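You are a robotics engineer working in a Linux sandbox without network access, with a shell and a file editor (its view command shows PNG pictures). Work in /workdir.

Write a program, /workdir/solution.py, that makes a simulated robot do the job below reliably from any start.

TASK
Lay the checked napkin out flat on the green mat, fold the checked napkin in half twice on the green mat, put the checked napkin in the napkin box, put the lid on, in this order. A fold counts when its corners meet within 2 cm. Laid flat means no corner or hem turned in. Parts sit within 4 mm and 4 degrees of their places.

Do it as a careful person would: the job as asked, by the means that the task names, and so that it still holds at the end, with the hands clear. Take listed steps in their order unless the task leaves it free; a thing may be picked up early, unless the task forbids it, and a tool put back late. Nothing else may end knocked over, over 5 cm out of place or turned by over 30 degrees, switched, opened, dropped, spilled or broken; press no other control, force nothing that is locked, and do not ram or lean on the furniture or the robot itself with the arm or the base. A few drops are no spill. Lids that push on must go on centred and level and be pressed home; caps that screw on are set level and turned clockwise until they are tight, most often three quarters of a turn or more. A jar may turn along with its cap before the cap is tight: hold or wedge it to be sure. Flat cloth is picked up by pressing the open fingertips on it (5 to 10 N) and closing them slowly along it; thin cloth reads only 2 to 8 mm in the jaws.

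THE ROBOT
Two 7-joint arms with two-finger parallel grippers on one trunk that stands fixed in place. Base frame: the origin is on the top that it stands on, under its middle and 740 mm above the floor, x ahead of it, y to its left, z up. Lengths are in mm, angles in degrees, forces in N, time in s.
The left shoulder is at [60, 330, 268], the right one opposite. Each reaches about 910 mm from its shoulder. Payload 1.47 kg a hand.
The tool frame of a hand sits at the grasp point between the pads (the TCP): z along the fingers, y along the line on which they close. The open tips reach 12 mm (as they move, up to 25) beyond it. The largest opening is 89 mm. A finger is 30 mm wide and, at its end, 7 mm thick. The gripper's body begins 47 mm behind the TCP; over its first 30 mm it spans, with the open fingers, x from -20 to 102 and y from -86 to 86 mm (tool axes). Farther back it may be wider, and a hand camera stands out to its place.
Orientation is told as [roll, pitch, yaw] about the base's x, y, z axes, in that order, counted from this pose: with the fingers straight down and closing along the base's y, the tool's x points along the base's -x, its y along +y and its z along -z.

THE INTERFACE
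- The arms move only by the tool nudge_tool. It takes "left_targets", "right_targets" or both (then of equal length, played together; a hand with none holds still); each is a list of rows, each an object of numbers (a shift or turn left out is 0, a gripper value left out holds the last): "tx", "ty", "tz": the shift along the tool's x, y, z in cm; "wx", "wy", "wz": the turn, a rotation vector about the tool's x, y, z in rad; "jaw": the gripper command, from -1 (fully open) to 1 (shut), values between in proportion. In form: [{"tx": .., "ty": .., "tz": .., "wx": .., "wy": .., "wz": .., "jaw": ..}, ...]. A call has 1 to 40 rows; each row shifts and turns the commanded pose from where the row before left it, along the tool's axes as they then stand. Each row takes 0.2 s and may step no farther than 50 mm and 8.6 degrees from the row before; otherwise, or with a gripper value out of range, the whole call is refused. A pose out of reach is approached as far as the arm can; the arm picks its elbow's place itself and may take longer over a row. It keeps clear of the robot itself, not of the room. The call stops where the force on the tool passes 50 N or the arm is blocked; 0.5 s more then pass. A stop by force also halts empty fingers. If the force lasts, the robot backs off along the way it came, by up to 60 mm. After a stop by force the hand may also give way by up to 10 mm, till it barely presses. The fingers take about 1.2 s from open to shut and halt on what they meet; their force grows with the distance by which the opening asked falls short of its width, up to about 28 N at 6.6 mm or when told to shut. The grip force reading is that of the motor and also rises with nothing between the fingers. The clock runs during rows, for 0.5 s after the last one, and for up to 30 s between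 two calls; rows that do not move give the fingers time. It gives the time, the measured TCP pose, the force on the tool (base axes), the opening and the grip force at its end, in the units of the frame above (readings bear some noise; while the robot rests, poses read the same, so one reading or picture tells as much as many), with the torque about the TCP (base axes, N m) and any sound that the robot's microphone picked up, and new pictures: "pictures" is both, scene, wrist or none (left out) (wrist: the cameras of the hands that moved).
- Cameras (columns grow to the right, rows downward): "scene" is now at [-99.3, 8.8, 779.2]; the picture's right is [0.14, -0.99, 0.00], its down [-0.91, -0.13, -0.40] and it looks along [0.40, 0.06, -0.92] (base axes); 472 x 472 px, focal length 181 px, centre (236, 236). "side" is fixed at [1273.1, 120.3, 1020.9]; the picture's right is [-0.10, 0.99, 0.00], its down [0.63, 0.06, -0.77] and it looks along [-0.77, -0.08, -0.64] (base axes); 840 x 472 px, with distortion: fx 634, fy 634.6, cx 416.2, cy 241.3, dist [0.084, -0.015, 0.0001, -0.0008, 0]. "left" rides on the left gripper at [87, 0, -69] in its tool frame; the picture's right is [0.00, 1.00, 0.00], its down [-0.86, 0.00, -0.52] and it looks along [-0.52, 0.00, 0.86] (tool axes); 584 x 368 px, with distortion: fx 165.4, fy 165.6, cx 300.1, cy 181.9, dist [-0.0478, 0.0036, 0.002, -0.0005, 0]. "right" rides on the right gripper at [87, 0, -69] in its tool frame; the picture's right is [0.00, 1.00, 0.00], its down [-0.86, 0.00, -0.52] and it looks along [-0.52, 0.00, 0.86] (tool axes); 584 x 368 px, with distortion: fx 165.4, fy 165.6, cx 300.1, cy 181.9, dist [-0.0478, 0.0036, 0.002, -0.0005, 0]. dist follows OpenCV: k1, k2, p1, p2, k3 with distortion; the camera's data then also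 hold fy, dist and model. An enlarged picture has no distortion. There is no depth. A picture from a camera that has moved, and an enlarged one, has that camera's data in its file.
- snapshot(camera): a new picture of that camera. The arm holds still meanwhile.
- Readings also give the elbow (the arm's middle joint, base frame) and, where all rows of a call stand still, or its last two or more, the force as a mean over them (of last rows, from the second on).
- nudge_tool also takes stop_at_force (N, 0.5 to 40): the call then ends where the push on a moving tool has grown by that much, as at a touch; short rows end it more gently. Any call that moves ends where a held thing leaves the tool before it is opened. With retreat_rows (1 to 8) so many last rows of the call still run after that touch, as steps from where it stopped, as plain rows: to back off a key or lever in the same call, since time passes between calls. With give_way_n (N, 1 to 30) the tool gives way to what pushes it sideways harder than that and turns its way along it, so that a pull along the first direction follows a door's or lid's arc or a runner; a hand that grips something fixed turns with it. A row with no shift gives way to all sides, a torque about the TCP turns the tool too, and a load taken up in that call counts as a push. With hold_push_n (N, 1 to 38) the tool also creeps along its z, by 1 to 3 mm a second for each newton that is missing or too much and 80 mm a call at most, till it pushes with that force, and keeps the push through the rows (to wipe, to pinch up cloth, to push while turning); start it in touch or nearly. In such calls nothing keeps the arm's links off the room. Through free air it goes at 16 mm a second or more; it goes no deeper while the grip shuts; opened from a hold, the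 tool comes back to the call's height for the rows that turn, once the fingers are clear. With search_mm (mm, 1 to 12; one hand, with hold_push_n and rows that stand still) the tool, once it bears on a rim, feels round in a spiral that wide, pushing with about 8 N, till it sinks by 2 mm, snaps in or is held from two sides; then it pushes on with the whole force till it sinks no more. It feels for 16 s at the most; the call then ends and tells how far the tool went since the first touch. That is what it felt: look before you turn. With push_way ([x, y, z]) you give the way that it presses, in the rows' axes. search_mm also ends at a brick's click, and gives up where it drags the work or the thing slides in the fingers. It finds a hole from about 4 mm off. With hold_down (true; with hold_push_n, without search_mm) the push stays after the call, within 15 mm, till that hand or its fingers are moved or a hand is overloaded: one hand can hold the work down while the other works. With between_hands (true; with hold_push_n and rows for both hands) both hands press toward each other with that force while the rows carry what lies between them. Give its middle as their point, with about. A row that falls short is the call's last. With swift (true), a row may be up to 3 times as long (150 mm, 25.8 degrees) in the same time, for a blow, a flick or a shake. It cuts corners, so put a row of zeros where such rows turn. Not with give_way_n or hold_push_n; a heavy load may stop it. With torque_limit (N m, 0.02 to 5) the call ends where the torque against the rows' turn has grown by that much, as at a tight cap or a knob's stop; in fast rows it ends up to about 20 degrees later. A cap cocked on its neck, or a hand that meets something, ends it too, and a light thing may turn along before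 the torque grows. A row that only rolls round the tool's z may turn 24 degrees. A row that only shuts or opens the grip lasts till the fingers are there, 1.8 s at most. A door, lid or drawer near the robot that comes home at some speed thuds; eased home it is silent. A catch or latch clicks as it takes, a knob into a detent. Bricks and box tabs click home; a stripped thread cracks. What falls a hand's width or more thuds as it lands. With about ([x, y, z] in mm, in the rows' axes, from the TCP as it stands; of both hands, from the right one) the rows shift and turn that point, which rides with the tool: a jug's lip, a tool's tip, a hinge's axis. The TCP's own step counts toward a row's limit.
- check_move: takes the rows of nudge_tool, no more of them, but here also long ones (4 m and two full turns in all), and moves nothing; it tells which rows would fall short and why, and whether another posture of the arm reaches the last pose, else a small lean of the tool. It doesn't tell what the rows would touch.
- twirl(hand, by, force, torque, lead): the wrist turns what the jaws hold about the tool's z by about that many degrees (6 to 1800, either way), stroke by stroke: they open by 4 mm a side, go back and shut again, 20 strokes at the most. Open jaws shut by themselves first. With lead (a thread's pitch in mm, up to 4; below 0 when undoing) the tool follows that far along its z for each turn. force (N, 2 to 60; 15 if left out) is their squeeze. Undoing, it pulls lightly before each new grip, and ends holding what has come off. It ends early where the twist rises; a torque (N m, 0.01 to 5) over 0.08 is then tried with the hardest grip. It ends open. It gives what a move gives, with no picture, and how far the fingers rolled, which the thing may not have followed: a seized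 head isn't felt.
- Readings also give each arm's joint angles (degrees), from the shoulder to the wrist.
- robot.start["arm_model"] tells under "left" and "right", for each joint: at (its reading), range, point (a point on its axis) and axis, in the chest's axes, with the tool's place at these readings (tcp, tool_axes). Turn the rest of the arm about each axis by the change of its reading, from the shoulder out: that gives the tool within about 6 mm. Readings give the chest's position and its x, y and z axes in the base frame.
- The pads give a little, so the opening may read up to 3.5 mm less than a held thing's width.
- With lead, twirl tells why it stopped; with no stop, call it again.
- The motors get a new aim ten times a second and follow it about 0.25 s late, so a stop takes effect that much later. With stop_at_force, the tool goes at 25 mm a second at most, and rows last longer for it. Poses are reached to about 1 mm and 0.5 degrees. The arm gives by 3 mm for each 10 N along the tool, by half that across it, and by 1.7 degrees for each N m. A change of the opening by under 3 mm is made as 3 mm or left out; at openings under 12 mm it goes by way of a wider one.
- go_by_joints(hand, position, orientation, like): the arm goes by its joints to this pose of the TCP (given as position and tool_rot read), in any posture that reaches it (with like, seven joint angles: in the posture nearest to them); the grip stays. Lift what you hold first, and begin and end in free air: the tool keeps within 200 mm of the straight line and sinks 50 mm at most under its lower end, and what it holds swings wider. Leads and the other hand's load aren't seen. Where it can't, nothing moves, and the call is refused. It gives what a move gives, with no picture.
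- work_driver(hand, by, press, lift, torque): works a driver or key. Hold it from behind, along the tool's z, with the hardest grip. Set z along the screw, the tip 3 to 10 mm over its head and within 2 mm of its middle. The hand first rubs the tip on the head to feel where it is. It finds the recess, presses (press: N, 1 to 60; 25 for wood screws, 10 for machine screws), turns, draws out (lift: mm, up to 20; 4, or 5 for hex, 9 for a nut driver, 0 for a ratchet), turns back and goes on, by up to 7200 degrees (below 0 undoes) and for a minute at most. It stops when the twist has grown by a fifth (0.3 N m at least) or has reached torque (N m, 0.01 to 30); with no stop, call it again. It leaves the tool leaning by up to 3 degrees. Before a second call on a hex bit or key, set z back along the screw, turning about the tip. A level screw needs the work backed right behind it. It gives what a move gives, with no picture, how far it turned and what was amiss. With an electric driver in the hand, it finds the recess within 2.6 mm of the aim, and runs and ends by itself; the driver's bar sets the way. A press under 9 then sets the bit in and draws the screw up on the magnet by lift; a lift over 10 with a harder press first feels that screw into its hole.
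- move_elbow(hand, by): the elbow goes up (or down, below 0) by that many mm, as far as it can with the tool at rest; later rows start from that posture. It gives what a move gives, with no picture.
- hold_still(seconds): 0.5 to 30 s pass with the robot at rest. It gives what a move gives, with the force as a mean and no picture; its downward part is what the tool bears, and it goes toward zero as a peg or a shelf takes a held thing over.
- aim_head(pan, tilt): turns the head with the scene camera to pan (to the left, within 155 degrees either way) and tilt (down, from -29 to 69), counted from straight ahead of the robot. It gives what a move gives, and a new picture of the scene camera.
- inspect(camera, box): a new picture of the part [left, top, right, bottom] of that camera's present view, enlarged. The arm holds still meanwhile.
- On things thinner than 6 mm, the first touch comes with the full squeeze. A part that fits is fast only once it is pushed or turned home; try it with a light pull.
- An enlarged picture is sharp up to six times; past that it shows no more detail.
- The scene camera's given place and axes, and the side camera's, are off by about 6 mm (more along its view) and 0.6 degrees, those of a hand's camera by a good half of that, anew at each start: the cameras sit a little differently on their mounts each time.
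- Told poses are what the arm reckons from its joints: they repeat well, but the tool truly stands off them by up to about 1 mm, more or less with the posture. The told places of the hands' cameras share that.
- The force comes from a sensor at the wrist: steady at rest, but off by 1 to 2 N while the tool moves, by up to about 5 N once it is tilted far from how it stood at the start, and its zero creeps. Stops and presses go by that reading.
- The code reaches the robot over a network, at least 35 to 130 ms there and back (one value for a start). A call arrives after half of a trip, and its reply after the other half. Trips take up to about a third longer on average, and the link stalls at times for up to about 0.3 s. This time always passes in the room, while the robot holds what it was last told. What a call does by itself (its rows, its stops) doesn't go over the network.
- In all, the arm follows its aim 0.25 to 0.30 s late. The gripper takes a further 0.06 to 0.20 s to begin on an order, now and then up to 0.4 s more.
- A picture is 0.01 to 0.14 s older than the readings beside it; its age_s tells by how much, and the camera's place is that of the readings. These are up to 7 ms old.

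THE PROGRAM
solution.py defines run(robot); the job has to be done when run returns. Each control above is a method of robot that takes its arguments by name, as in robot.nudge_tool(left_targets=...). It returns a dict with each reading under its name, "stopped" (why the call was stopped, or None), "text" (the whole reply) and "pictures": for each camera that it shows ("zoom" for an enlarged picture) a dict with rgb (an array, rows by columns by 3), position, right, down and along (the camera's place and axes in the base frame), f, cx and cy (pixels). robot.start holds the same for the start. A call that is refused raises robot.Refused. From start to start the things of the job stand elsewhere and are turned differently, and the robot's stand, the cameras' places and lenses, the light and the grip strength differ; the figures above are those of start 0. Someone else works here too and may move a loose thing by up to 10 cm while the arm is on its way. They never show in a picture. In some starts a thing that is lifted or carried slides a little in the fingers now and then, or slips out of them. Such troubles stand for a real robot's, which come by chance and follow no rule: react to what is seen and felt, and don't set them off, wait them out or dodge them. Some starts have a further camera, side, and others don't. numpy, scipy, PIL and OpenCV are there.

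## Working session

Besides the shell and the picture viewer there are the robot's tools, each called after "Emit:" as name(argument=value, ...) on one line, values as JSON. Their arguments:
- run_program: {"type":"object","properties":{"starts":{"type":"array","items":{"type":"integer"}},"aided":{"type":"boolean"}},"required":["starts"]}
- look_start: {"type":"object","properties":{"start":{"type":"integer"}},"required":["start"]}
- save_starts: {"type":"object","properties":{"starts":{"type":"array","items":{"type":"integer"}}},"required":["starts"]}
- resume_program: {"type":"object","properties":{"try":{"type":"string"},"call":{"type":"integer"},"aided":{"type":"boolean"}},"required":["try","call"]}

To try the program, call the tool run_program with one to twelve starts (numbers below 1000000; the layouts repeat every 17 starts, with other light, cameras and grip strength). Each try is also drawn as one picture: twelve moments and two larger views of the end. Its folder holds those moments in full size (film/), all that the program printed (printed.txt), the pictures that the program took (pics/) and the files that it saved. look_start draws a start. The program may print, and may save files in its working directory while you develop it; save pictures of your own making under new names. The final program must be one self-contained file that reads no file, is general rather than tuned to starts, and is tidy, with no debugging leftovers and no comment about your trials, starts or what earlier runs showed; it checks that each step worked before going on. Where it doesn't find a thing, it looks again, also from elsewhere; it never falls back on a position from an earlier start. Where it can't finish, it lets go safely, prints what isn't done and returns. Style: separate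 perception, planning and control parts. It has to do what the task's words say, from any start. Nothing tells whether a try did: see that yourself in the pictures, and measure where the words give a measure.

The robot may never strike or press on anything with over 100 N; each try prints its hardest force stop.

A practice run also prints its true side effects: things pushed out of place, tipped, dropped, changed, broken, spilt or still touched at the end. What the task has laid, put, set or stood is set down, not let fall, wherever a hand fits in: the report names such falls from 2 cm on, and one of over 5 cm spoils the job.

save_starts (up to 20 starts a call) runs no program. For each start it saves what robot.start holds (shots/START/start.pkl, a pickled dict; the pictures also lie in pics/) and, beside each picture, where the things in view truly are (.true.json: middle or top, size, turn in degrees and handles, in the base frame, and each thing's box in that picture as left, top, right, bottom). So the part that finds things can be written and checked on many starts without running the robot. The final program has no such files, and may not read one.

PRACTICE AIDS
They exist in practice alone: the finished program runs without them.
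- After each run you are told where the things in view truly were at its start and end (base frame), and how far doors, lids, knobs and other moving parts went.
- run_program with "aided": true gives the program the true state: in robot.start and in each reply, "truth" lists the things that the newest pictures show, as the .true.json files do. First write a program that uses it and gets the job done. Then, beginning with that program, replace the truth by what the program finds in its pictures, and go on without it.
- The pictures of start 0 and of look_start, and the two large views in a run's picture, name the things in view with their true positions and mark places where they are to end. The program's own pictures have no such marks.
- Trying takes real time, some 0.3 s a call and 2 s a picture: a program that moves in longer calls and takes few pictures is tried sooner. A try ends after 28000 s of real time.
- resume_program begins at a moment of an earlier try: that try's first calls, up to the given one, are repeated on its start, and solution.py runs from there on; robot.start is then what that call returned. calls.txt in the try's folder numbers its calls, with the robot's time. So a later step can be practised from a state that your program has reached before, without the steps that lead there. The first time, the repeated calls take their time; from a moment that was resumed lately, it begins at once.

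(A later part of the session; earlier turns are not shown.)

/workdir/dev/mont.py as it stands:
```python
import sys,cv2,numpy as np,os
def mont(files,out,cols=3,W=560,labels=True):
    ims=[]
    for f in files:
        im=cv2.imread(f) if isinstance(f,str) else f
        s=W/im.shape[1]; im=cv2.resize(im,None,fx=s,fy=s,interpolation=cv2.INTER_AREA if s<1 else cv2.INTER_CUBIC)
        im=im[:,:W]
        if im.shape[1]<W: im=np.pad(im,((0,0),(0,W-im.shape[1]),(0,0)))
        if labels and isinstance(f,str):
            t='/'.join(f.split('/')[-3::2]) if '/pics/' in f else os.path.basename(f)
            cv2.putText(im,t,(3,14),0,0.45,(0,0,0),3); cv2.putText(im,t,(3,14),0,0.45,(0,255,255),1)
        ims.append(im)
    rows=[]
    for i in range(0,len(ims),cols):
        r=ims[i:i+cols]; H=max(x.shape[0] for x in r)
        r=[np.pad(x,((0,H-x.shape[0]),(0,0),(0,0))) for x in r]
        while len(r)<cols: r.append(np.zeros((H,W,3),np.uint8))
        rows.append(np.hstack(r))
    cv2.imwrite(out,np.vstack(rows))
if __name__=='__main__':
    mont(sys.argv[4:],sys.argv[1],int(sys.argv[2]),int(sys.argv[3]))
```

```bash
cd /workdir; for s in 0 1 2 3 4 5 6 7 10 12 14 15; do echo "=== $s"; grep -E "NOTE (plan|RESULT|FOLD|INFO sweep|INFO scoop|SETBACK|REL (swept|pinched|hang|landed|end)|STAGE (flat|fold|pack))" runs/079_start$s/log.txt | awk '/STAGE flat/{f=1} f||/plan/' | sed 's/  NOTE //' | cut -c1-170 | awk '/^plan/&&!g{printf "%s%s, ",$2,($3=="FLIP"?"F":""); next} /STAGE flat/{g=1; print ""; next} /STAGE/{next} {print}'; done
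```

```text
=== 0
heap, tip, loose, loose, loose, hem, hemF, 
plan middle w315 lr t88 c-92 -255
REL pinched [[-139, -159, 6], [-117, 140, 16], [143, -147, 10], [141, 162, 5]]
REL hang [[244, -158, 35], [233, 141, 50], [269, -148, 33], [268, 160, 34]]
REL landed [[153, -159, 1], [124, 128, 1], [158, -149, 15], [157, 161, 4]]
REL end [[153, -159, 1], [124, 128, 1], [158, -149, 14], [157, 161, 4]]
RESULT [17, 46, 279, 289, 309, 319] top 16.0
FOLD 1 [318.2 160.6 323.9 161.8] 5.7 [1.6 0.9 8.9 2.8]
plan middle w163 rl t-10 c169 -290
INFO sweep [('left', 2.6, 6.8)]
REL swept [[-98, 57, 1], [-122, 93, 5], [135, 73, 1], [124, 77, 14]]
REL pinched [[-98, 55, 1], [-122, 91, 4], [122, 78, 1], [111, 82, 15]]
REL hang [[293, 57, 30], [274, 90, 25], [293, 73, 13], [303, 81, 30]]
REL landed [[155, 70, 9], [154, 99, 1], [171, 83, 7], [159, 85, 24]]
REL end [[154, 72, 9], [153, 101, 1], [171, 85, 7], [159, 86, 24]]
RESULT [21, 21, 22, 25, 28, 30] top 24.0
FOLD 2 [165.8 178.8 161.1 167. ] 13.6 [12.9  1.3 18.   3.2]
INFO scoop 4.0 5.5
REL end [[-95, 81, 5], [-99, 66, 14], [-88, 63, 16], [-106, 66, 26]]
RESULT [12, 14, 18, 21, 23, 28] top 26.0
FOLD 2 [160.5 175.5 166.5 155.8] 8.9 [ 3.3 11.3 10.1  0.4]
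=== 1
tip, loose, loose, hem, hemF, hemF, hem, 
plan middle w308 lr t-5 c-96 -290
REL pinched [[-140, -155, 1], [-112, 117, 1], [140, -153, 1], [142, 155, 3]]
REL hang [[287, -152, 35], [292, 122, 56], [287, -154, 36], [296, 155, 32]]
REL landed [[153, -159, 9], [130, 119, 4], [156, -156, 7], [159, 152, 9]]
REL end [[153, -158, 10], [130, 119, 4], [156, -156, 7], [159, 152, 8]]
RESULT [5, 44, 276, 278, 308, 310] top 17.0
FOLD 1 [319.8 161.4 320.4 159.9] 4.8 [0.2 1.2 7.2 2.5]
plan middle w162 rl t-4 c169 -290
INFO sweep [('left', 6.5, 7.7)]
REL swept [[-89, 57, 3], [-119, 88, 8], [127, 77, 10], [123, 80, 7]]
REL pinched [[-81, 59, 2], [-110, 89, 10], [112, 83, 10], [107, 85, 7]]
REL hang [[279, 53, 52], [285, 85, 29], [309, 84, 31], [304, 86, 35]]
REL landed [[133, 46, 4], [157, 82, 1], [167, 86, 6], [165, 87, 5]]
REL end [[132, 46, 3], [158, 81, 1], [167, 85, 5], [165, 86, 5]]
RESULT [2, 9, 11, 44, 52, 53] top 26.0
FOLD 2 [161.8 165.3 163.2 164.6] 6.8 [1.3 7.4 4.9 4.7]
INFO scoop 3.6 4.4
REL end [[-95, 69, 6], [-130, 37, 6], [-98, 70, 12], [-98, 69, 13]]
RESULT [1, 7, 8, 46, 47, 48] top 22.0
FOLD 2 [160.5 164.8 162.5 159.9] 4.6 [0.6 6.9 4.  4.6]
=== 2
tip, loose, loose, tip, loose, loose, hem, hemF, === 3
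heap, tip, loose, tip, loose, tip, loose, loose, loose, === 4
heap, tip, loose, loose, tip, loose, loose, hem, hemF, 
plan middle w317 lr t-1 c-92 -255
REL pinched [[-141, -159, 1], [-143, 150, 8], [141, -155, 1], [142, 154, 10]]
REL hang [[251, -156, 33], [239, 146, 33], [267, -155, 35], [269, 151, 33]]
REL landed [[155, -160, 3], [159, 154, 1], [157, -156, 3], [159, 153, 11]]
REL end [[155, -160, 3], [157, 154, 1], [156, -157, 3], [158, 154, 11]]
RESULT [3, 10, 310, 310, 313, 313] top 13.0
FOLD 1 [171.  464.3 155.9 431.8] 75.2 [ 7.9  7.3  0.2 38.6]
=== 5
heap, tip, loose, loose, hem, hemF, hemF, 
plan middle w317 lr t-6 c-96 -290
REL pinched [[-140, -158, 8], [-141, 148, 10], [140, -156, 1], [145, 151, 10]]
REL hang [[283, -158, 34], [281, 147, 33], [290, -145, 35], [311, 148, 33]]
REL landed [[155, -158, 1], [154, 152, 1], [152, -155, 3], [158, 151, 17]]
REL end [[151, -158, 1], [149, 152, 1], [149, -156, 3], [153, 150, 17]]
RESULT [4, 17, 306, 308, 309, 310] top 17.0
FOLD 1 [321.5 157.5 318.6 163.3] 5.6 [1.9 8.1 4.  2.9]
plan middle w161 rl t-5 c169 -290
INFO sweep [('left', 3.2, 8.5)]
REL swept [[-119, 83, 1], [-116, 86, 16], [122, 78, 3], [125, 81, 1]]
REL pinched [[-115, 83, 1], [-112, 86, 16], [110, 82, 3], [113, 86, 1]]
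REL hang [[291, 81, 27], [274, 88, 30], [299, 84, 30], [296, 87, 26]]
REL landed [[162, 78, 2], [158, 83, 1], [166, 84, 3], [165, 88, 1]]
REL end [[163, 76, 2], [158, 81, 1], [167, 82, 3], [166, 86, 1]]
RESULT [4, 7, 7, 8, 9, 10] top 23.0
FOLD 2 [163.3 163.4 159.8 162.6] 9.0 [ 1.9 13.3  3.3  3.7]
INFO scoop 3.2 5.1
REL end [[-102, 87, 7], [-100, 81, 9], [-103, 86, 5], [-104, 83, 7]]
RESULT [2, 4, 4, 5, 7, 7] top 21.0
FOLD 2 [163.2 161.9 161.7 161.8] 2.7 [1.8 4.1 3.5 1.8]
=== 6
heap, tip, loose, loose, hem, 
plan middle w317 lr t-5 c-96 -290
REL pinched [[-142, -156, 3], [-137, 154, 11], [142, -160, 5], [142, 149, 10]]
REL hang [[286, -155, 33], [287, 154, 42], [299, -157, 33], [311, 140, 36]]
REL landed [[157, -156, 1], [150, 156, 1], [158, -157, 10], [158, 147, 18]]
REL end [[158, -156, 1], [150, 156, 1], [158, -157, 9], [159, 147, 17]]
RESULT [8, 20, 303, 304, 312, 313] top 22.0
FOLD 1 [318.7 158.5 320.8 162.1] 11.5 [0.9 0.8 3.5 6. ]
plan middle w164 rl t-3 c169 -290
INFO sweep [('left', 2.9, 8.2)]
REL swept [[-128, 72, 1], [-116, 81, 17], [117, 87, 1], [117, 89, 10]]
REL pinched [[-126, 68, 1], [-114, 78, 17], [98, 96, 1], [97, 98, 9]]
REL hang [[276, 64, 14], [254, 84, 38], [277, 96, 40], [309, 97, 46]]
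REL landed [[168, 66, 16], [157, 88, 1], [150, 102, 1], [150, 105, 10]]
REL end [[157, 76, 16], [144, 97, 1], [137, 110, 1], [137, 113, 8]]
RESULT [8, 15, 19, 29, 42, 43] top 21.0
FOLD 2 [155.8 166.3 186.2 162.5] 14.7 [ 3.6  6.7 19.1 10.4]
=== 7
tip, loose, loose, hem, 
plan middle w315 lr t-6 c-96 -290
REL pinched [[-142, -160, 3], [-140, 151, 8], [144, -157, 1], [144, 152, 1]]
REL hang [[286, -159, 32], [273, 147, 37], [294, -156, 32], [284, 149, 32]]
REL landed [[159, -161, 1], [156, 153, 1], [160, -159, 1], [160, 150, 1]]
REL end [[159, -161, 1], [156, 153, 1], [160, -159, 1], [161, 150, 1]]
RESULT [1, 6, 310, 311, 312, 313] top 14.0
FOLD 1 [317.5 156.9 316.6 163.3] 4.5 [0.9 1.1 3.4 5.4]
plan middle w164 rl t-5 c169 -290
INFO sweep [('left', 7.2, 7.8)]
REL swept [[-125, 84, 1], [-120, 88, 1], [129, 84, 1], [127, 84, 2]]
REL pinched [[-113, 89, 1], [-110, 94, 1], [115, 90, 1], [113, 91, 2]]
REL hang [[300, 79, 24], [293, 91, 30], [302, 91, 25], [308, 93, 33]]
REL landed [[169, 78, 1], [156, 89, 3], [167, 93, 1], [164, 94, 2]]
REL end [[170, 78, 1], [156, 89, 3], [167, 93, 1], [165, 94, 2]]
RESULT [2, 10, 12, 15, 16, 18] top 24.0
FOLD 2 [166.8 164.5 163.1 161.5] 4.0 [4.5 4.3 3.2 2.9]
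INFO scoop 3.2 4.6
REL end [[-95, 80, 10], [-95, 79, 11], [-92, 75, 11], [-92, 68, 11]]
RESULT [1, 4, 5, 7, 11, 12] top 17.0
FOLD 2 [164.5 165.9 158.9 157.7] 3.2 [1.2 5.5 2.9 1.2]
=== 10
heap, tip, loose, loose, loose, loose, hem, hemF, 
plan middle w318 lr t85 c-96 -290
REL pinched [[-134, -160, 8], [-125, 140, 9], [121, -146, 11], [134, 157, 13]]
REL hang [[270, -150, 47], [281, 140, 50], [304, -146, 47], [302, 157, 37]]
REL landed [[130, -168, 1], [141, 131, 1], [130, -151, 12], [152, 152, 15]]
REL end [[129, -169, 1], [140, 129, 1], [132, -152, 12], [151, 150, 15]]
RESULT [20, 28, 282, 298, 303, 320] top 20.0
FOLD 1 [322.2 159.8 328.1 159.8] 11.7 [ 2.7 11.1 16.7  4.9]
plan middle w150 rl t-4 c169 -290
INFO sweep [('left', 3.2, 7.8)]
REL swept [[-98, 77, 1], [-112, 94, 16], [138, 62, 1], [121, 63, 12]]
REL pinched [[-87, 84, 1], [-101, 101, 13], [127, 69, 1], [108, 69, 12]]
REL hang [[299, 76, 48], [271, 101, 42], [292, 69, 14], [317, 66, 38]]
REL landed [[142, 79, 10], [146, 105, 3], [181, 75, 2], [163, 69, 15]]
REL end [[142, 79, 10], [146, 105, 3], [181, 75, 2], [164, 69, 14]]
RESULT [22, 25, 27, 40, 42, 46] top 27.0
FOLD 2 [167.1 188.6 176.7 164.3] 27.5 [ 3.4  5.8 35.5  6.8]
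SETBACK the grip on the box failed
INFO scoop 8.0 4.6
INFO scoop 4.8 5.7
REL end [[-89, 70, 9], [-117, 77, 15], [-108, 96, 6], [-105, 63, 19]]
RESULT [18, 20, 23, 29, 32, 35] top 32.0
FOLD 2 [166.  179.8 173.5 160.1] 18.4 [ 6.3 15.6 20.8  1.7]
=== 12
heap, tip, loose, tip, loose, loose, hem, 
plan middle w309 lr t-7 c-96 -290
REL pinched [[-140, -159, 1], [-140, 153, 4], [133, -162, 1], [144, 149, 5]]
REL hang [[282, -159, 33], [285, 151, 35], [293, -163, 39], [295, 148, 32]]
REL landed [[156, -162, 7], [157, 153, 1], [151, -163, 10], [160, 149, 8]]
REL end [[156, -161, 8], [155, 154, 1], [152, -162, 9], [158, 148, 9]]
RESULT [4, 10, 310, 310, 316, 316] top 15.0
FOLD 1 [318.6 162.5 320.1 162.5] 4.2 [0.6 2.2 5.2 5.6]
plan middle w163 rl t-4 c169 -290
INFO sweep [('left', 3.2, 7.8)]
REL swept [[-132, 77, 1], [-126, 82, 7], [117, 84, 9], [119, 87, 9]]
REL pinched [[-126, 80, 2], [-117, 87, 8], [105, 88, 9], [106, 92, 9]]
REL hang [[283, 75, 9], [280, 90, 26], [303, 89, 33], [302, 92, 33]]
REL landed [[180, 78, 4], [162, 94, 1], [159, 90, 12], [158, 95, 11]]
REL end [[180, 78, 4], [162, 95, 1], [159, 90, 11], [158, 95, 11]]
RESULT [5, 11, 12, 25, 25, 28] top 17.0
FOLD 2 [164.7 165.6 169.3 163.4] 14.2 [ 3.   1.3 16.7  2. ]
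SETBACK the grip on the box failed
INFO scoop 10.8 4.5
INFO scoop 9.7 4.5
INFO scoop 9.2 4.0
REL end [[-89, 74, 17], [-64, 50, 11], [-79, 71, 5], [-95, 72, 13]]
RESULT [7, 16, 18, 27, 36, 38] top 23.0
FOLD 2 [162.1 170.  180.4 159.6] 18.4 [ 3.5  2.3 22.9  5.2]
=== 14
heap, tip, loose, loose, hem, hemF, 
plan middle w322 lr t-11 c-99 -290
REL pinched [[-140, -152, 1], [-141, 161, 7], [140, -166, 5], [143, 146, 9]]
REL hang [[285, -153, 35], [279, 156, 34], [305, -160, 35], [321, 138, 37]]
REL landed [[156, -156, 5], [158, 159, 1], [157, -163, 10], [158, 147, 15]]
REL end [[156, -156, 5], [158, 159, 1], [157, -163, 10], [158, 147, 14]]
RESULT [9, 18, 304, 310, 316, 323] top 16.0
FOLD 1 [315.8 164.4 331.5 165. ] 5.8 [0.5 1.3 5.6 8.3]
plan middle w165 rl t0 c169 -290
INFO sweep [('left', 10.3, 6.5)]
REL swept [[-131, 84, 1], [-119, 83, 14], [125, 85, 5], [129, 84, 9]]
REL pinched [[-130, 81, 1], [-118, 81, 14], [117, 87, 4], [121, 87, 9]]
REL hang [[286, 78, 7], [268, 84, 30], [291, 81, 21], [310, 88, 24]]
REL landed [[179, 78, 8], [141, 72, 1], [170, 83, 15], [172, 86, 21]]
REL end [[179, 79, 7], [141, 72, 1], [170, 83, 15], [170, 86, 21]]
RESULT [7, 12, 18, 34, 38, 39] top 21.0
FOLD 2 [166.  166.5 168.9 164.8] 4.4 [5.6 2.8 6.7 3.1]
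INFO scoop 10.1 2.8
INFO scoop 2.9 3.0
REL end [[-86, 58, 16], [-82, 56, 5], [-73, 49, 15], [-84, 51, 15]]
RESULT [7, 11, 12, 12, 15, 16] top 28.0
FOLD 2 [160.5 164.8 171.3 162.4] 7.8 [4.9 5.3 9.8 1.5]
=== 15
tip, loose, loose, hem, hemF, 
plan middle w319 lr t-5 c-99 -255
REL pinched [[-139, -158, 2], [-139, 152, 14], [140, -155, 11], [143, 155, 7]]
REL hang [[253, -158, 34], [232, 143, 37], [276, -145, 36], [266, 155, 33]]
REL landed [[155, -159, 1], [130, 131, 2], [157, -155, 12], [159, 155, 6]]
REL end [[155, -159, 1], [130, 131, 2], [157, -155, 11], [158, 155, 6]]
RESULT [11, 37, 287, 291, 310, 314] top 12.0
FOLD 1 [319.3 160.4 322.4 163.1] 2.9 [2.8 0.4 4.7 4.4]
plan middle w162 rl t-1 c169 -290
INFO sweep [('left', 6.0, 9.0)]
REL swept [[-99, 55, 2], [-120, 85, 7], [133, 77, 1], [126, 78, 12]]
REL pinched [[-94, 59, 2], [-114, 89, 7], [114, 86, 1], [108, 86, 12]]
REL hang [[295, 65, 43], [271, 93, 33], [308, 89, 26], [321, 85, 35]]
REL landed [[137, 65, 2], [154, 98, 1], [165, 96, 1], [162, 91, 18]]
REL end [[137, 65, 2], [154, 98, 1], [165, 95, 1], [161, 90, 18]]
RESULT [11, 18, 20, 37, 38, 41] top 18.0
FOLD 2 [164.5 163.4 162.6 161.9] 2.6 [2.5 2.1 3.9 2.9]
INFO scoop 10.0 4.7
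INFO scoop 10.0 5.0
INFO scoop 10.0 3.5
REL end [[-80, 75, 9], [-110, 50, 6], [-88, 80, 5], [-99, 74, 22]]
RESULT [10, 21, 23, 31, 38, 39] top 22.0
FOLD 2 [161.  160.  166.2 158.4] 2.4 [2.1 2.3 3.6 3.9]
```

```bash
cd /workdir; for s in 0 1 10 15 14 2; do echo "=== $s"; grep -E "NOTE (plan|flat\?|spread|STAGE flat)|TRUE napkin" runs/079_start$s/log.txt | awk '/STAGE flat/{exit} /plan hem/{f=1} f{print}' | sed 's/  NOTE //' | cut -c1-190; ls runs/079_start$s/top_* | wc -l; done
```

```text
=== 0
plan hem w308 rl t2 c0 -368
  TRUE napkin [[172, -151, 1], [165, 157, 8], [464, 175, 1], [457, -138, 1]] open 0.91 top 14.0 d [308, 300, 313, 285, 438, 415]
flat? [310.  303.  317.5 301.6] stray 4.7 short [0.7 5.8 0.7 1.8] skew 18.7 share 1.01
spread 3.4
  TRUE napkin [[182, -147, 1], [178, 160, 8], [480, 168, 2], [480, -137, 1]] open 0.92 top 14.0 d [307, 302, 305, 298, 434, 424]
flat? [307.2 306.2 317.8 299.2] stray 8.1 short [1.  5.8 0.4 0.8] skew 15.1 share 1.0
spread 5.8
  TRUE napkin [[179, -143, 1], [182, 163, 7], [480, 171, 3], [482, -135, 1]] open 0.93 top 14.0 d [306, 298, 306, 303, 435, 423]
flat? [308.8 306.7 317.5 303.1] stray 3.6 short [3.8 3.  0.7 2.9] skew 15.2 share 1.01
plan hem FLIP w308 rl t-93 c180 -393
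  TRUE napkin [[466, 165, 5], [180, 144, 16], [159, -152, 4], [468, -142, 10]] open 0.94 top 16.0 d [287, 297, 309, 307, 441, 406]
15
=== 1
plan hem w308 lr t-9 c180 -393
  TRUE napkin [[551, 150, 2], [276, 111, 1], [249, -144, 7], [540, -159, 14]] open 0.95 top 14.0 d [278, 256, 291, 309, 422, 378]
flat? [309.6 317.1 317.3 314.9] stray 17.9 short [ 7.3 10.   1.  25.9] skew 8.4 share 1.04
spread 17.4
  TRUE napkin [[544, 154, 4], [271, 110, 2], [241, -160, 1], [542, -157, 1]] open 0.97 top 8.0 d [277, 272, 301, 311, 436, 380]
flat? [313.7 313.7 317.9 317.6] stray 17.6 short [25.1  5.  11.9  4.9] skew 2.1 share 1.05
plan hem FLIP w308 rl t-0 c180 -393
  TRUE napkin [[235, 150, 11], [502, 103, 7], [524, -172, 8], [251, -150, 12]] open 0.94 top 17.0 d [271, 276, 274, 300, 433, 356]
flat? [313.6 318.9 308.3 320.6] stray 18.9 short [22.3  1.8 27.3  1. ] skew 7.8 share 1.04
spread 18.8
  TRUE napkin [[225, 152, 3], [499, 101, 7], [517, -174, 8], [206, -160, 9]] open 0.97 top 13.0 d [279, 276, 311, 313, 438, 392]
flat? [317.  318.4 315.  319.2] stray 18.9 short [ 2.7  1.3 27.7  0.7] skew 8.0 share 1.06
spread 19.2
  TRUE napkin [[222, 150, 3], [509, 106, 18], [519, -173, 7], [211, -162, 10]] open 0.97 top 18.0 d [291, 279, 308, 312, 439, 401]
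flat? [317.3 317.4 316.8 319. ] stray 17.7 short [ 4.2  1.3 25.3  1.4] skew 4.9 share 1.06
plan hem FLIP w308 lr t3 c0 -393
  TRUE napkin [[529, 154, 4], [243, 120, 1], [216, -155, 1], [530, -159, 1]] open 0.97 top 9.0 d [288, 276, 314, 313, 440, 400]
flat? [317.9 314.5 318.7 319.4] stray 17.9 short [ 4.4  2.1  0.9 25.8] skew 5.4 share 1.06
spread 17.3
  TRUE napkin [[527, 160, 2], [249, 121, 1], [220, -155, 1], [530, -152, 1]] open 0.97 top 8.0 d [281, 278, 310, 312, 440, 392]
flat? [321.1 315.9 316.  317.3] stray 21.9 short [31.5  5.5  5.4  0.9] skew 4.3 share 1.06
plan hem w308 rl t89 c0 -393
  TRUE napkin [[233, 164, 3], [265, -119, 1], [523, -149, 1], [535, 156, 1]] open 0.98 top 12.0 d [285, 260, 305, 302, 427, 385]
17
=== 10
plan hem w308 rl t1 c0 -393
  TRUE napkin [[504, -128, 1], [524, 153, 1], [234, 152, 11], [262, -140, 31]] open 0.92 top 31.0 d [282, 290, 294, 244, 389, 394]
flat? [318.1 308.2 308.4 310.1] stray 18.7 short [ 3.9 11.7 25.2  4. ] skew 20.1 share 1.01
spread 16.7
  TRUE napkin [[513, -136, 1], [535, 143, 1], [240, 146, 6], [258, -161, 4]] open 0.93 top 17.0 d [280, 295, 308, 256, 393, 411]
flat? [321.4 303.6 310.2 315.9] stray 19.8 short [ 2.3  6.9 24.9 12.4] skew 3.1 share 1.03
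plan hem FLIP w308 lr t-3 c0 -393
  TRUE napkin [[239, -163, 9], [249, 135, 9], [538, 150, 13], [522, -152, 11]] open 0.95 top 14.0 d [298, 289, 302, 283, 433, 396]
15
=== 15
plan hem w308 rl t-2 c0 -393
  TRUE napkin [[334, -235, 19], [593, -237, 1], [613, 73, 1], [317, 57, 1]] open 0.9 top 19.0 d [260, 311, 296, 293, 416, 403]
flat? [310.6 290.5 316.4 299.8] stray 6.1 short [4.1 6.5 1.2 3. ] skew 1.6 share 0.98
spread 14.5
  TRUE napkin [[337, -239, 13], [595, -236, 1], [633, 72, 1], [324, 61, 1]] open 0.91 top 15.0 d [258, 310, 309, 301, 430, 402]
flat? [309.9 284.9 316.3 313.5] stray 7.8 short [5.5 3.1 0.4 2.2] skew 9.1 share 0.99
plan hem FLIP w308 lr t-2 c0 -393
  TRUE napkin [[609, -246, 2], [313, -227, 21], [317, 76, 7], [598, 45, 14]] open 0.97 top 21.0 d [297, 303, 283, 291, 435, 394]
flat? [309.2 316.2 315.9 321.5] stray 13.6 short [15.9  2.6 20.4  3.4] skew 10.6 share 1.05
spread 11.9
  TRUE napkin [[615, -251, 2], [307, -235, 14], [322, 76, 6], [629, 54, 11]] open 0.98 top 14.0 d [309, 311, 308, 305, 439, 433]
flat? [315.1 312.8 318.3 322.3] stray 5.4 short [6.1 0.1 0.5 5.1] skew 4.6 share 1.07
12
=== 14
plan hem w308 lr t5 c180 -393
  TRUE napkin [[217, 116, 2], [516, 104, 6], [515, -200, 1], [218, -178, 11]] open 0.93 top 12.0 d [299, 304, 298, 294, 434, 410]
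flat? [313.6 306.6 317.5 309.5] stray 4.4 short [5.6 0.9 6.3 4.9] skew 19.2 share 1.03
spread -1.6
  TRUE napkin [[210, 113, 1], [518, 99, 5], [507, -209, 1], [205, -184, 7]] open 0.95 top 9.0 d [308, 308, 303, 297, 438, 422]
flat? [313.6 322.6 311.4 310.2] stray 6.5 short [1.7 9.5 3.3 4. ] skew 19.5 share 1.05
plan hem FLIP w308 rl t2 c180 -393
  TRUE napkin [[521, 112, 6], [222, 104, 16], [218, -199, 14], [517, -192, 2]] open 0.94 top 16.0 d [299, 303, 299, 304, 434, 418]
flat? [316.7 316.1 313.9 318.9] stray 7.0 short [8.3 3.3 3.3 6.2] skew 20.1 share 1.06
spread -0.2
  TRUE napkin [[524, 111, 6], [213, 107, 9], [208, -201, 7], [518, -193, 1]] open 0.95 top 12.0 d [311, 308, 310, 304, 444, 428]
flat? [317.8 315.5 316.9 320.6] stray 4.3 short [4.4 3.7 3.  2.6] skew 16.7 share 1.07
13
=== 2
plan hem w308 rl t-3 c0 -393
  TRUE napkin [[527, -157, 1], [532, 149, 1], [236, 151, 1], [244, -148, 1]] open 0.93 top 14.0 d [306, 296, 299, 283, 424, 414]
flat? [307.4 311.3 303.3 321.3] stray 10.3 short [15.1  0.7  1.5  5.8] skew 5.3 share 1.02
spread 6.6
  TRUE napkin [[549, -154, 3], [544, 149, 1], [239, 144, 1], [257, -155, 1]] open 0.95 top 14.0 d [303, 305, 300, 292, 430, 418]
flat? [322.4 304.8 312.9 310.4] stray 11.8 short [ 4.5 17.9  2.1  2.2] skew 14.2 share 1.03
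plan hem FLIP w308 rl t-90 c180 -393
  TRUE napkin [[385, -49, 5], [460, -85, 27], [529, -29, 17], [617, -80, 9]] open 0.27 top 38.0 d [86, 89, 102, 234, 146, 158]
11
```

```bash
cd /workdir; python3 dev/mont.py v/m.png 4 480 runs/079_start0/top_0{7,8,9}.png runs/079_start0/top_10.png runs/079_start1/top_0{5,6,7,8,9}.png runs/079_start1/top_1{0,1,2}.png
```

```text
(no output)
```

View /workdir/v/m.png

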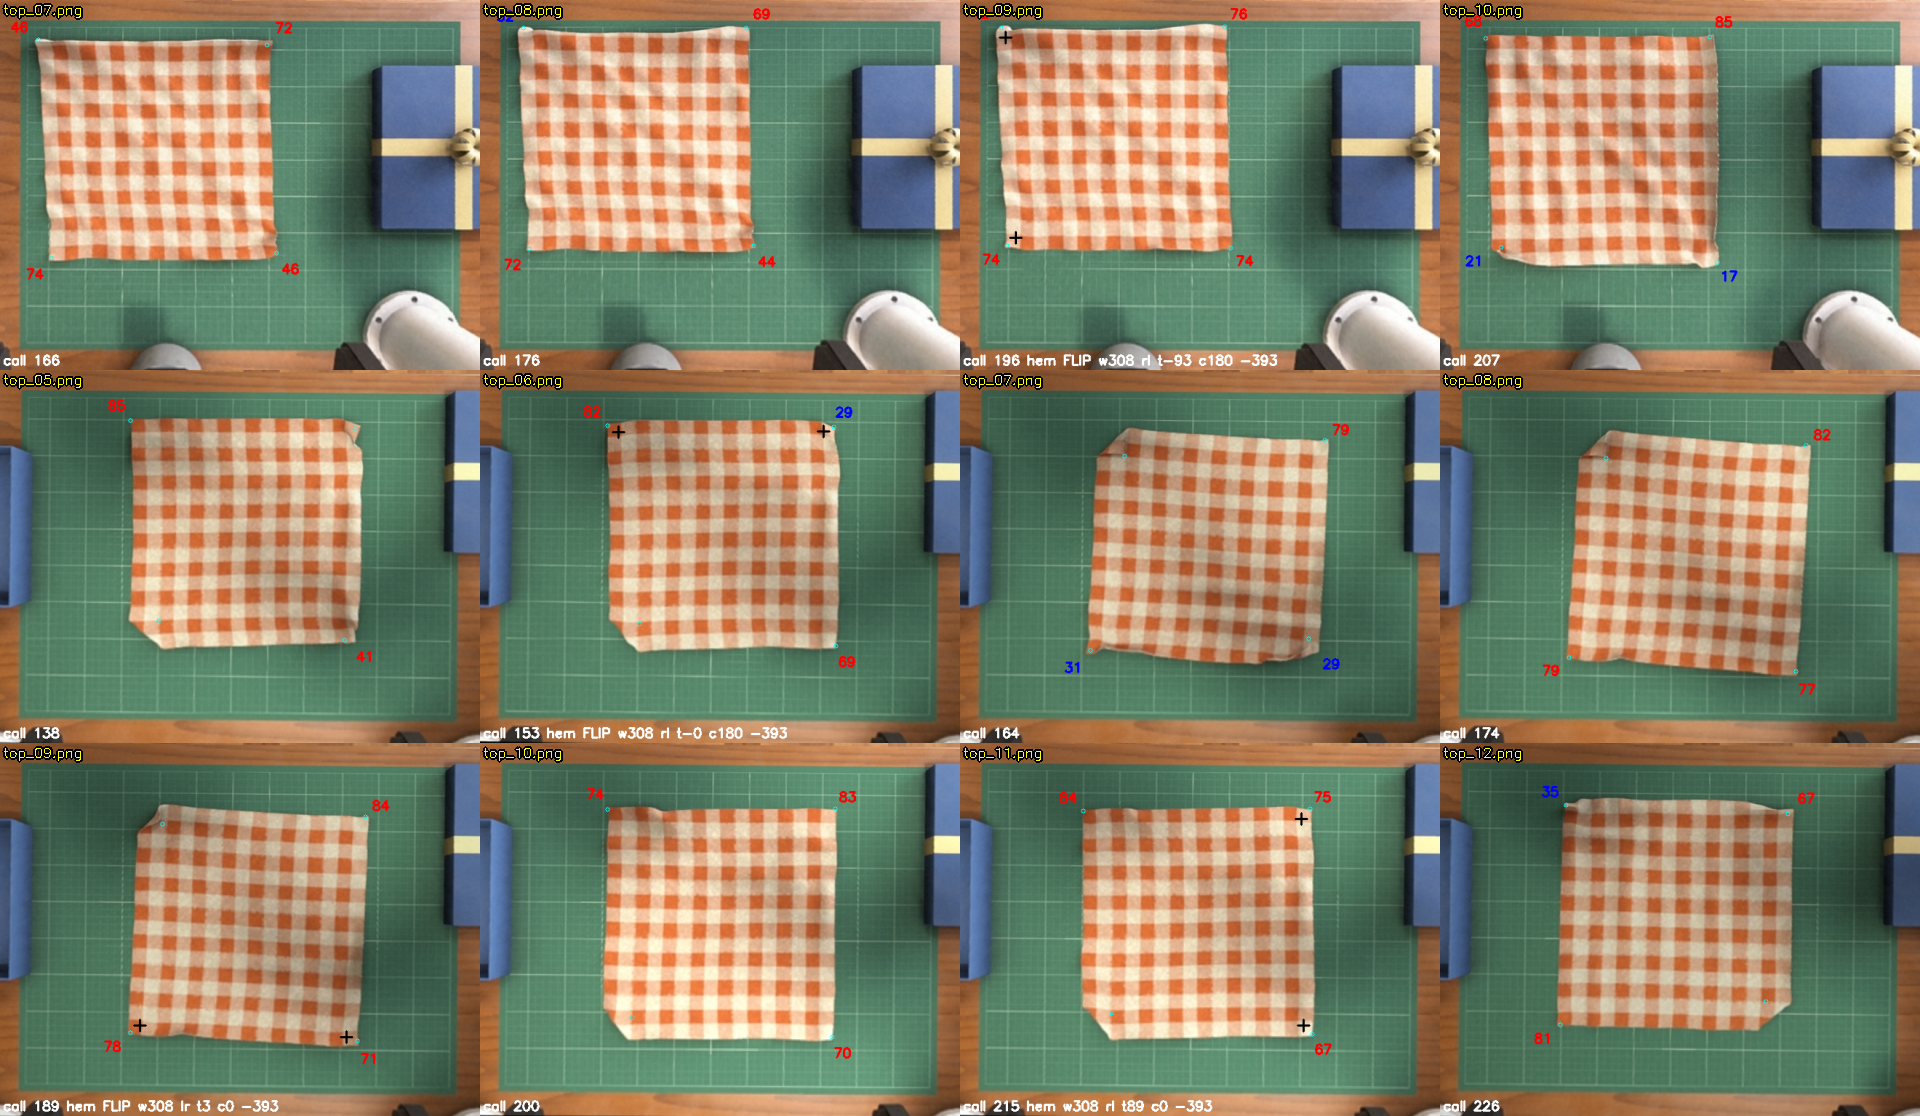

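```bash
cd /workdir; awk '/^\[164 /{f=1} /^\[190 /{exit} f' runs/079_start1/log.txt | cut -c1-330 | sed -E 's/ M\[[^]]*\]//g; s/ j\[[^]]*\]//g'; python3 dev/mont.py v/m.png 4 480 runs/079_start1/top_0{1,2,3,4}.png runs/079_start10/top_0{6,7,8,9}.png runs/079_start2/top_0{8,9}.png runs/079_start2/top_1{0,1}.png
```

```text
[164 794s c272.7] inspe  {'camera': 'right', 'box': [155, 18, 441, 218]}
  NOTE STAGE unfold call 164
  NOTE flat? [313.6 318.9 308.3 320.6] stray 18.9 short [22.3  1.8 27.3  1. ] skew 7.8 share 1.04
  NOTE spread 18.8
[165 799s c276.4] nudge 13  l:[286.7 135.9 110.1] [ 0.3 -0.1 87.7] F[-0.2, 0.3, 0.3] o12.3 g0 r:[ 275.  -149.6  110.9] [  0.1  -0.2 -92. ] F[-0.1, 0.3, 0.2] o11.6 g0
[166 802s c277.6] nudge 3  l:[286.3 137.   28.1] [ 0.4 -0.1 87.7] F[0.0, 0.2, 0.1] o12.3 g0 r:[ 275.1 -149.8   27.7] [  0.1  -0.3 -92.2] F[-0.3, 0.0, -0.4] o11.6 g0
[167 805s c278.6] nudge 2 {'hold_push_n': 8} l:[288.  135.6  26.6] [ 0.2 -0.1 87.7] F[-2.2, 2.1, 12.2] o12.3 g0 r:[ 276.1 -148.8   26.4] [  0.2  -0.1 -92.1] F[-1.9, -0.5, 10.7] o11.6 g0
[168 820s c282.7] nudge 12  l:[257.4 136.8  18.5] [-0.4  0.4 87.5] F[1.5, -0.5, 7.0] o72.8 g2 r:[ 245.7 -148.7   17.4] [ -0.1  -0.1 -92.3] F[-0.1, 0.8, 5.2] o75.6 g2
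[169 823s c283.6] nudge 1  l:[255.3 138.2  45.1] [ 0.   0.  87.5] F[0.2, 0.4, -0.1] o71.6 g0 r:[ 244.1 -149.6   45. ] [  0.    0.  -92.3] F[-0.3, -0.1, 0.5] o72.0 g0
    ! stopped in row 1 (right hand): the held thing left the tool; the commanded pose is now the measured one
  NOTE SETBACK stopped in row 1 (right hand): the held thing left the tool; the commanded pose is now the measured one
[170 824s c284.6] nudge 2  l:[255.4 138.1  45.1] [ 0.1 -0.1 87.5] F[0.1, 0.3, -0.1] o71.6 g0 r:[ 244.1 -149.6   44.8] [ -0.1   0.  -92.3] F[-0.3, 0.1, 0.4] o72.0 g0
[171 826s c285.6] nudge 2  l:[255.1 138.7 110.3] [ 0.   0.1 87.5] F[-0.2, 0.2, -0.2] o71.6 g0 r:[ 243.9 -149.5  110.4] [  0.1   0.1 -92.3] F[-0.3, 0.1, 0.0] o72.0 g0
[172 830s c288.9] nudge 13  l:[300.2 480.  260.5] [  0.1  -0.1 179.9] F[0.4, 0.3, 0.2] o88.3 g0 r:[320.6  -0.2 370.1] [  0.1  12.1 179.7] F[-0.1, 0.1, 0.3] o88.7 g0
[173 832s c288.9] snaps  {'camera': 'right'}
  TRUE napkin [[225, 152, 3], [499, 101, 7], [517, -174, 8], [206, -160, 9]] open 0.97 top 13.0 d [279, 276, 311, 313, 438, 392]
[174 833s c288.9] inspe  {'camera': 'right', 'box': [154, 19, 439, 219]}
  NOTE STAGE unfold call 174
  NOTE flat? [317.  318.4 315.  319.2] stray 18.9 short [ 2.7  1.3 27.7  0.7] skew 8.0 share 1.06
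  NOTE spread 19.2
[175 838s c292.9] nudge 13  l:[271.9 135.2 109.6] [ 0.1  0.  85.5] F[0.0, 0.5, 0.4] o12.3 g0 r:[ 248.9 -149.   110.8] [ -0.1   0.2 -94.4] F[-0.1, -0.2, 0.3] o12.0 g0
[176 840s c294.0] nudge 3  l:[273.2 136.4  28.8] [ 0.1 -0.2 85.6] F[-0.1, 0.4, 0.2] o12.3 g0 r:[ 249.5 -148.3   28.2] [ -0.1   0.2 -94.4] F[-0.4, 0.1, 0.5] o12.0 g0
[177 844s c295.0] nudge 2 {'hold_push_n': 8} l:[274.3 135.5  26.5] [ 0.  -0.1 85.6] F[-1.2, 1.5, 9.7] o12.3 g0 r:[ 250.4 -147.6   26.6] [  0.    0.2 -94.4] F[-2.7, -0.9, 11.6] o12.3 g0
[178 855s c298.0] nudge 12  l:[243.1 138.4  18.2] [-0.3  0.2 85.5] F[1.7, 1.4, 7.8] o73.2 g2 r:[ 220.1 -146.2   18.7] [  0.5   0.1 -94.7] F[0.9, -1.1, 7.5] o72.4 g3
[179 858s c298.8] nudge 1  l:[240.1 139.6  45.4] [-0.1  0.  85.5] F[-0.1, 0.5, 0.1] o72.4 g0 r:[ 217.9 -146.8   45.3] [  0.    0.  -94.6] F[0.0, 0.0, 0.3] o71.6 g0
[180 866s c304.7] nudge 26  l:[487.3 103.1 109. ] [ -0.2  -0.2 -94.7] F[0.2, 0.2, -0.2] o11.6 g0 r:[ 466.2 -161.1  108.8] [ -0.2  -0.2 -94.7] F[-0.2, 0.0, -0.1] o12.3 g0
[181 869s c305.9] nudge 3  l:[485.4 103.7  27.9] [  0.   -0.1 -94.7] F[-0.1, 0.5, 0.0] o11.6 g0 r:[ 465.1 -159.9   28.1] [ -0.2  -0.2 -94.6] F[0.0, -0.1, 0.5] o12.3 g0
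[182 873s c306.9] nudge 2 {'hold_push_n': 8} l:[487.2 103.7  26.4] [  0.3   0.  -94.7] F[-1.9, 0.7, 10.1] o12.0 g0 r:[ 466.2 -159.2   26.6] [  0.   -0.1 -94.6] F[-1.9, -0.5, 8.8] o12.3 g0
[183 885s c309.9] nudge 12  l:[515.2 101.1  18.1] [  0.    0.  -94.5] F[-1.9, 1.2, 8.0] o72.8 g2 r:[ 493.8 -163.1   18.2] [  0.1   0.1 -94.5] F[-2.7, -0.1, 7.7] o73.2 g3
[184 887s c310.6] nudge 1  l:[514.2 102.8  43.4] [ -0.2   0.1 -94.5] F[0.0, 0.7, 0.1] o71.6 g0 r:[ 492.5 -163.9   44.3] [ -0.1   0.  -94.4] F[0.0, 0.2, 0.3] o72.0 g0
[185 893s c314.4] nudge 15  l:[299.6 478.1 261. ] [   0.    -0.1 -179.9] F[0.2, 0.3, 0.0] o88.3 g0 r:[321.2   0.6 370.9] [  0.   11.9 180. ] F[-0.2, 0.1, 0.5] o88.7 g0
[186 896s c314.4] snaps  {'camera': 'right'}
  TRUE napkin [[222, 150, 3], [509, 106, 18], [519, -173, 7], [211, -162, 10]] open 0.97 top 18.0 d [291, 279, 308, 312, 439, 401]
[187 899s c314.4] inspe  {'camera': 'right', 'box': [155, 20, 440, 218]}
  NOTE flat? [317.3 317.4 316.8 319. ] stray 17.7 short [ 4.2  1.3 25.3  1.4] skew 4.9 share 1.06
[188 904s c318.5] nudge 13  l:[231.8 138.6 109.1] [-0.1  0.  86.8] F[0.1, 0.4, -0.1] o25.6 g0 r:[ 215.7 -146.4  110.2] [  0.1   0.1 -93.3] F[-0.2, 0.0, 1.0] o26.0 g0
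[189 905s c318.5] check 14 
    ! every row is in reach
  NOTE plan hem FLIP w308 lr t3 c0 -393
```

View /workdir/v/m.png

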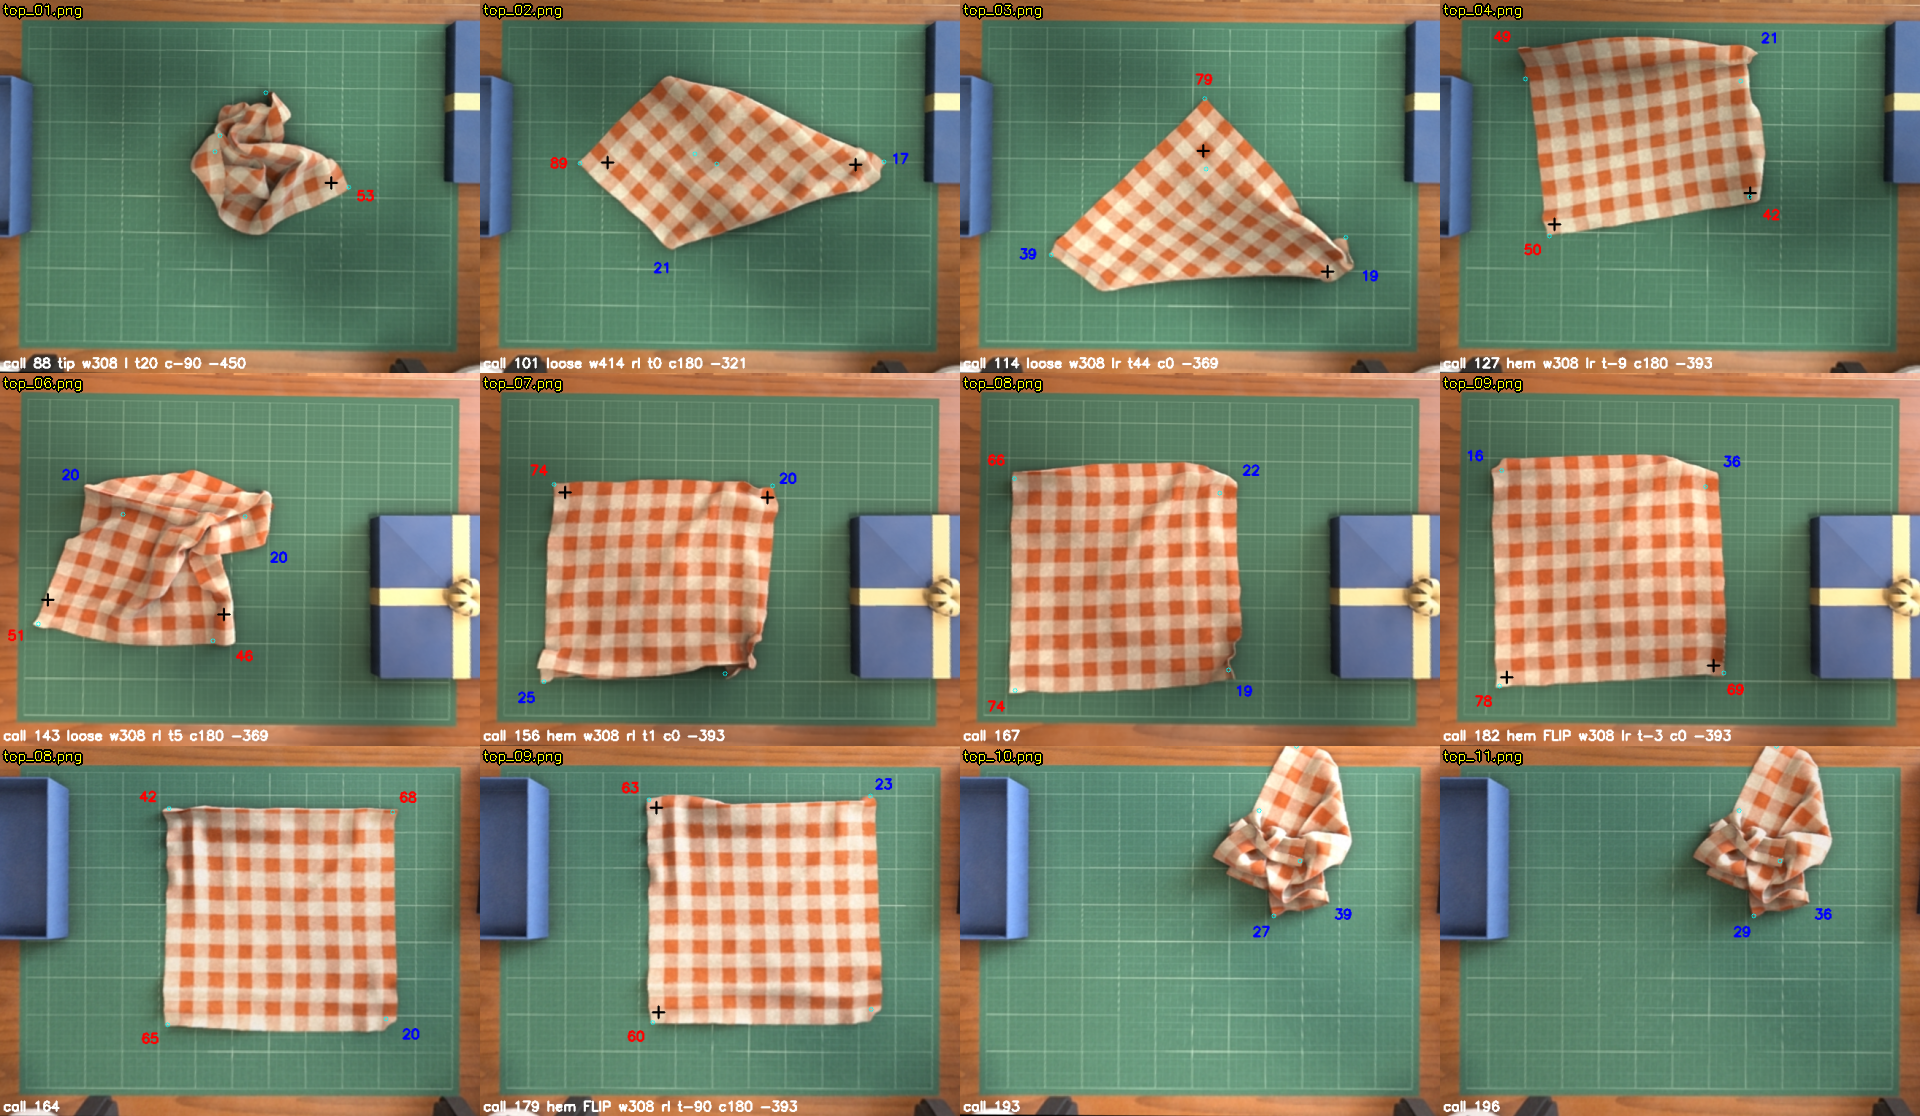

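```bash
cd /workdir; cat dev/variants.txt | head -30; for d in src_022 src_033 src_056; do echo "=== $d"; grep -n "def " $d/e_job.py | grep -i -E "fold|pack|ridge|correct|mend|hem"; done; sed -n '/def fold/,/def pack/p' src_022/e_job.py | head -70; for f in dev/x2[3-9].py dev/x3*.py dev/x4[0-6].py; do echo "$f: $(grep -v '^\s*$' $f | head -1 | cut -c1-150)"; done
```

```text
ops=26/72/72=== src_022
226:    def fold_over(self, lay, offset):
237:    def fold_once(self):
251:    def fold_again(self):
269:    def pack(self):
=== src_033
265:    def fold_over(self, lay, weights):
286:    def fold_once(self, cloth):
296:    def fold_again(self, cloth, toward_crease):
309:    def pack(self, cloth, toward_crease):
324:    def fold_and_pack(self):
=== src_056
250:    def fold_once(self, cloth):
263:    def fold_again(self, cloth, toward_crease):
283:    def pack(self, cloth, toward_crease):
302:    def fold_and_pack(self):
    def fold_over(self, lay, offset):
        """With the edge in hand, trails the free half onto the mat and lays the edge onto its corners."""
        self.arms.move(lay.lift(), step=35)
        self.arms.wait(HANDS, 4)
        self.arms.move(lay.stances(), step=18)
        lower = self.lower_corners(lay)
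        self.arms.move(plan_landing(lay, lower, offset), step=15)
        DEV.peek(self.arms, 'landed')
        self.arms.let_fall_outward(HANDS, normal_toward(lower[0] - lower[1], lay.course))
        self.held_edge = lay.course

    def fold_once(self):
        holds = sorted(edge_holds(self.corners, SHALLOW),
                       key=lambda hold: 0 if self.held_edge is None else -hold.inward @ self.held_edge)
        lay = plan_fold(holds, self.mat, (90, -90, 80, 100, -80, -100), NAPKIN - SHALLOW - 12)
        if lay is None:
            raise Setback('no edge of the flat napkin is within reach')
        DEV.note('fold1', lay.turn, lay.course, lay.origin, lay.grasp)
        self.arms.pinch(lay.grasp.stance(lay.grasp.middle, 0))
        self.fold_over(lay, 13)
        cloth = self.survey()
        self.corners = outer_square(cloth)
        DEV.note('FOLD1', side_lengths(self.corners), flaws(cloth, self.corners))
        DEV.stage(self, 'folded once')

    def fold_again(self):
        inset = (side_lengths(self.corners).min() - NARROW_GAP) / 2
        holds = [hold for hold in edge_holds(self.corners, BITE - 1.5, inset) if length(np.subtract(*hold.places)) < 200]
        lay = plan_fold(holds, self.mat, (0, 180), NAPKIN - BITE)
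        if lay is None:
            raise Setback('no end of the folded napkin is within reach')
        DEV.note('fold2', lay.turn, lay.course, lay.origin, lay.grasp)
        grasp = lay.grasp
        self.arms.scoop(grasp.stance(grasp.middle - grasp.inward * (SCOOP_OPENING - 3) / 2, 0, lean=-3.5),
                        grasp.inward, SCOOP_OPENING)
        self.fold_over(lay, 15)
        cloth = self.survey()
        self.corners = outer_square(cloth)
        DEV.note('FOLD2', side_lengths(self.corners), flaws(cloth, self.corners))
        DEV.stage(self, 'folded twice')

    # ----- packing --------------------------------------------------------------------

    def pack(self):
dev/x23.py: def probe(arms, hand, xy, opening, yaw, tag):
dev/x25.py: def finger_reach(opening):
dev/x28.py: X0={0:363.1,1:400.4,2:426.8,3:380.6,4:336.1,5:350.9,6:435.9,7:359.4,8:428.4,9:363.8,10:436.8,11:372.8,12:387.8,13:348.1,14:373.3,15:345.5,16:359.8}
dev/x29.py: def truth(job,tag,hands=HANDS,box=(170,90,430,300)):
dev/x30.py: def truth(job,tag,hands=HANDS,box=(170,90,430,300)):
dev/x32.py: def truth(job,tag,hands=HANDS,box=(170,90,430,300)):
dev/x34.py: def truth(job,tag,hands=HANDS,box=(170,90,430,300)):
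dev/x34_.py: def experiment(robot):
dev/x37.py: def pair_slack(stance):
dev/x39.py: X0={0:363.1,1:400.4,2:426.8,3:380.6,4:336.1,5:350.9,6:435.9,7:359.4,8:428.4,9:363.8,10:436.8,11:372.8,12:387.8,13:348.1,14:373.3,15:345.5,16:359.8}
dev/x40.py: def variant():
dev/x41.py: def variant():
dev/x42.py: def variant():
dev/x43.py: def variant():
dev/x44.py: def variant():
dev/x45.py: def variant():
dev/x46.py: def variant():
```

```bash
cd /workdir; f=""; for s in 5 7 12 6 14 10; do f="$f $(ls runs/079_start$s/peek_*_open_l.png runs/079_start$s/peek_*_swept_l.png) $(ls runs/079_start$s/peek_*_hang_*.png | tail -1)"; done; python3 dev/mont.py v/m.png 6 330 $f
```

```text
(no output)
```

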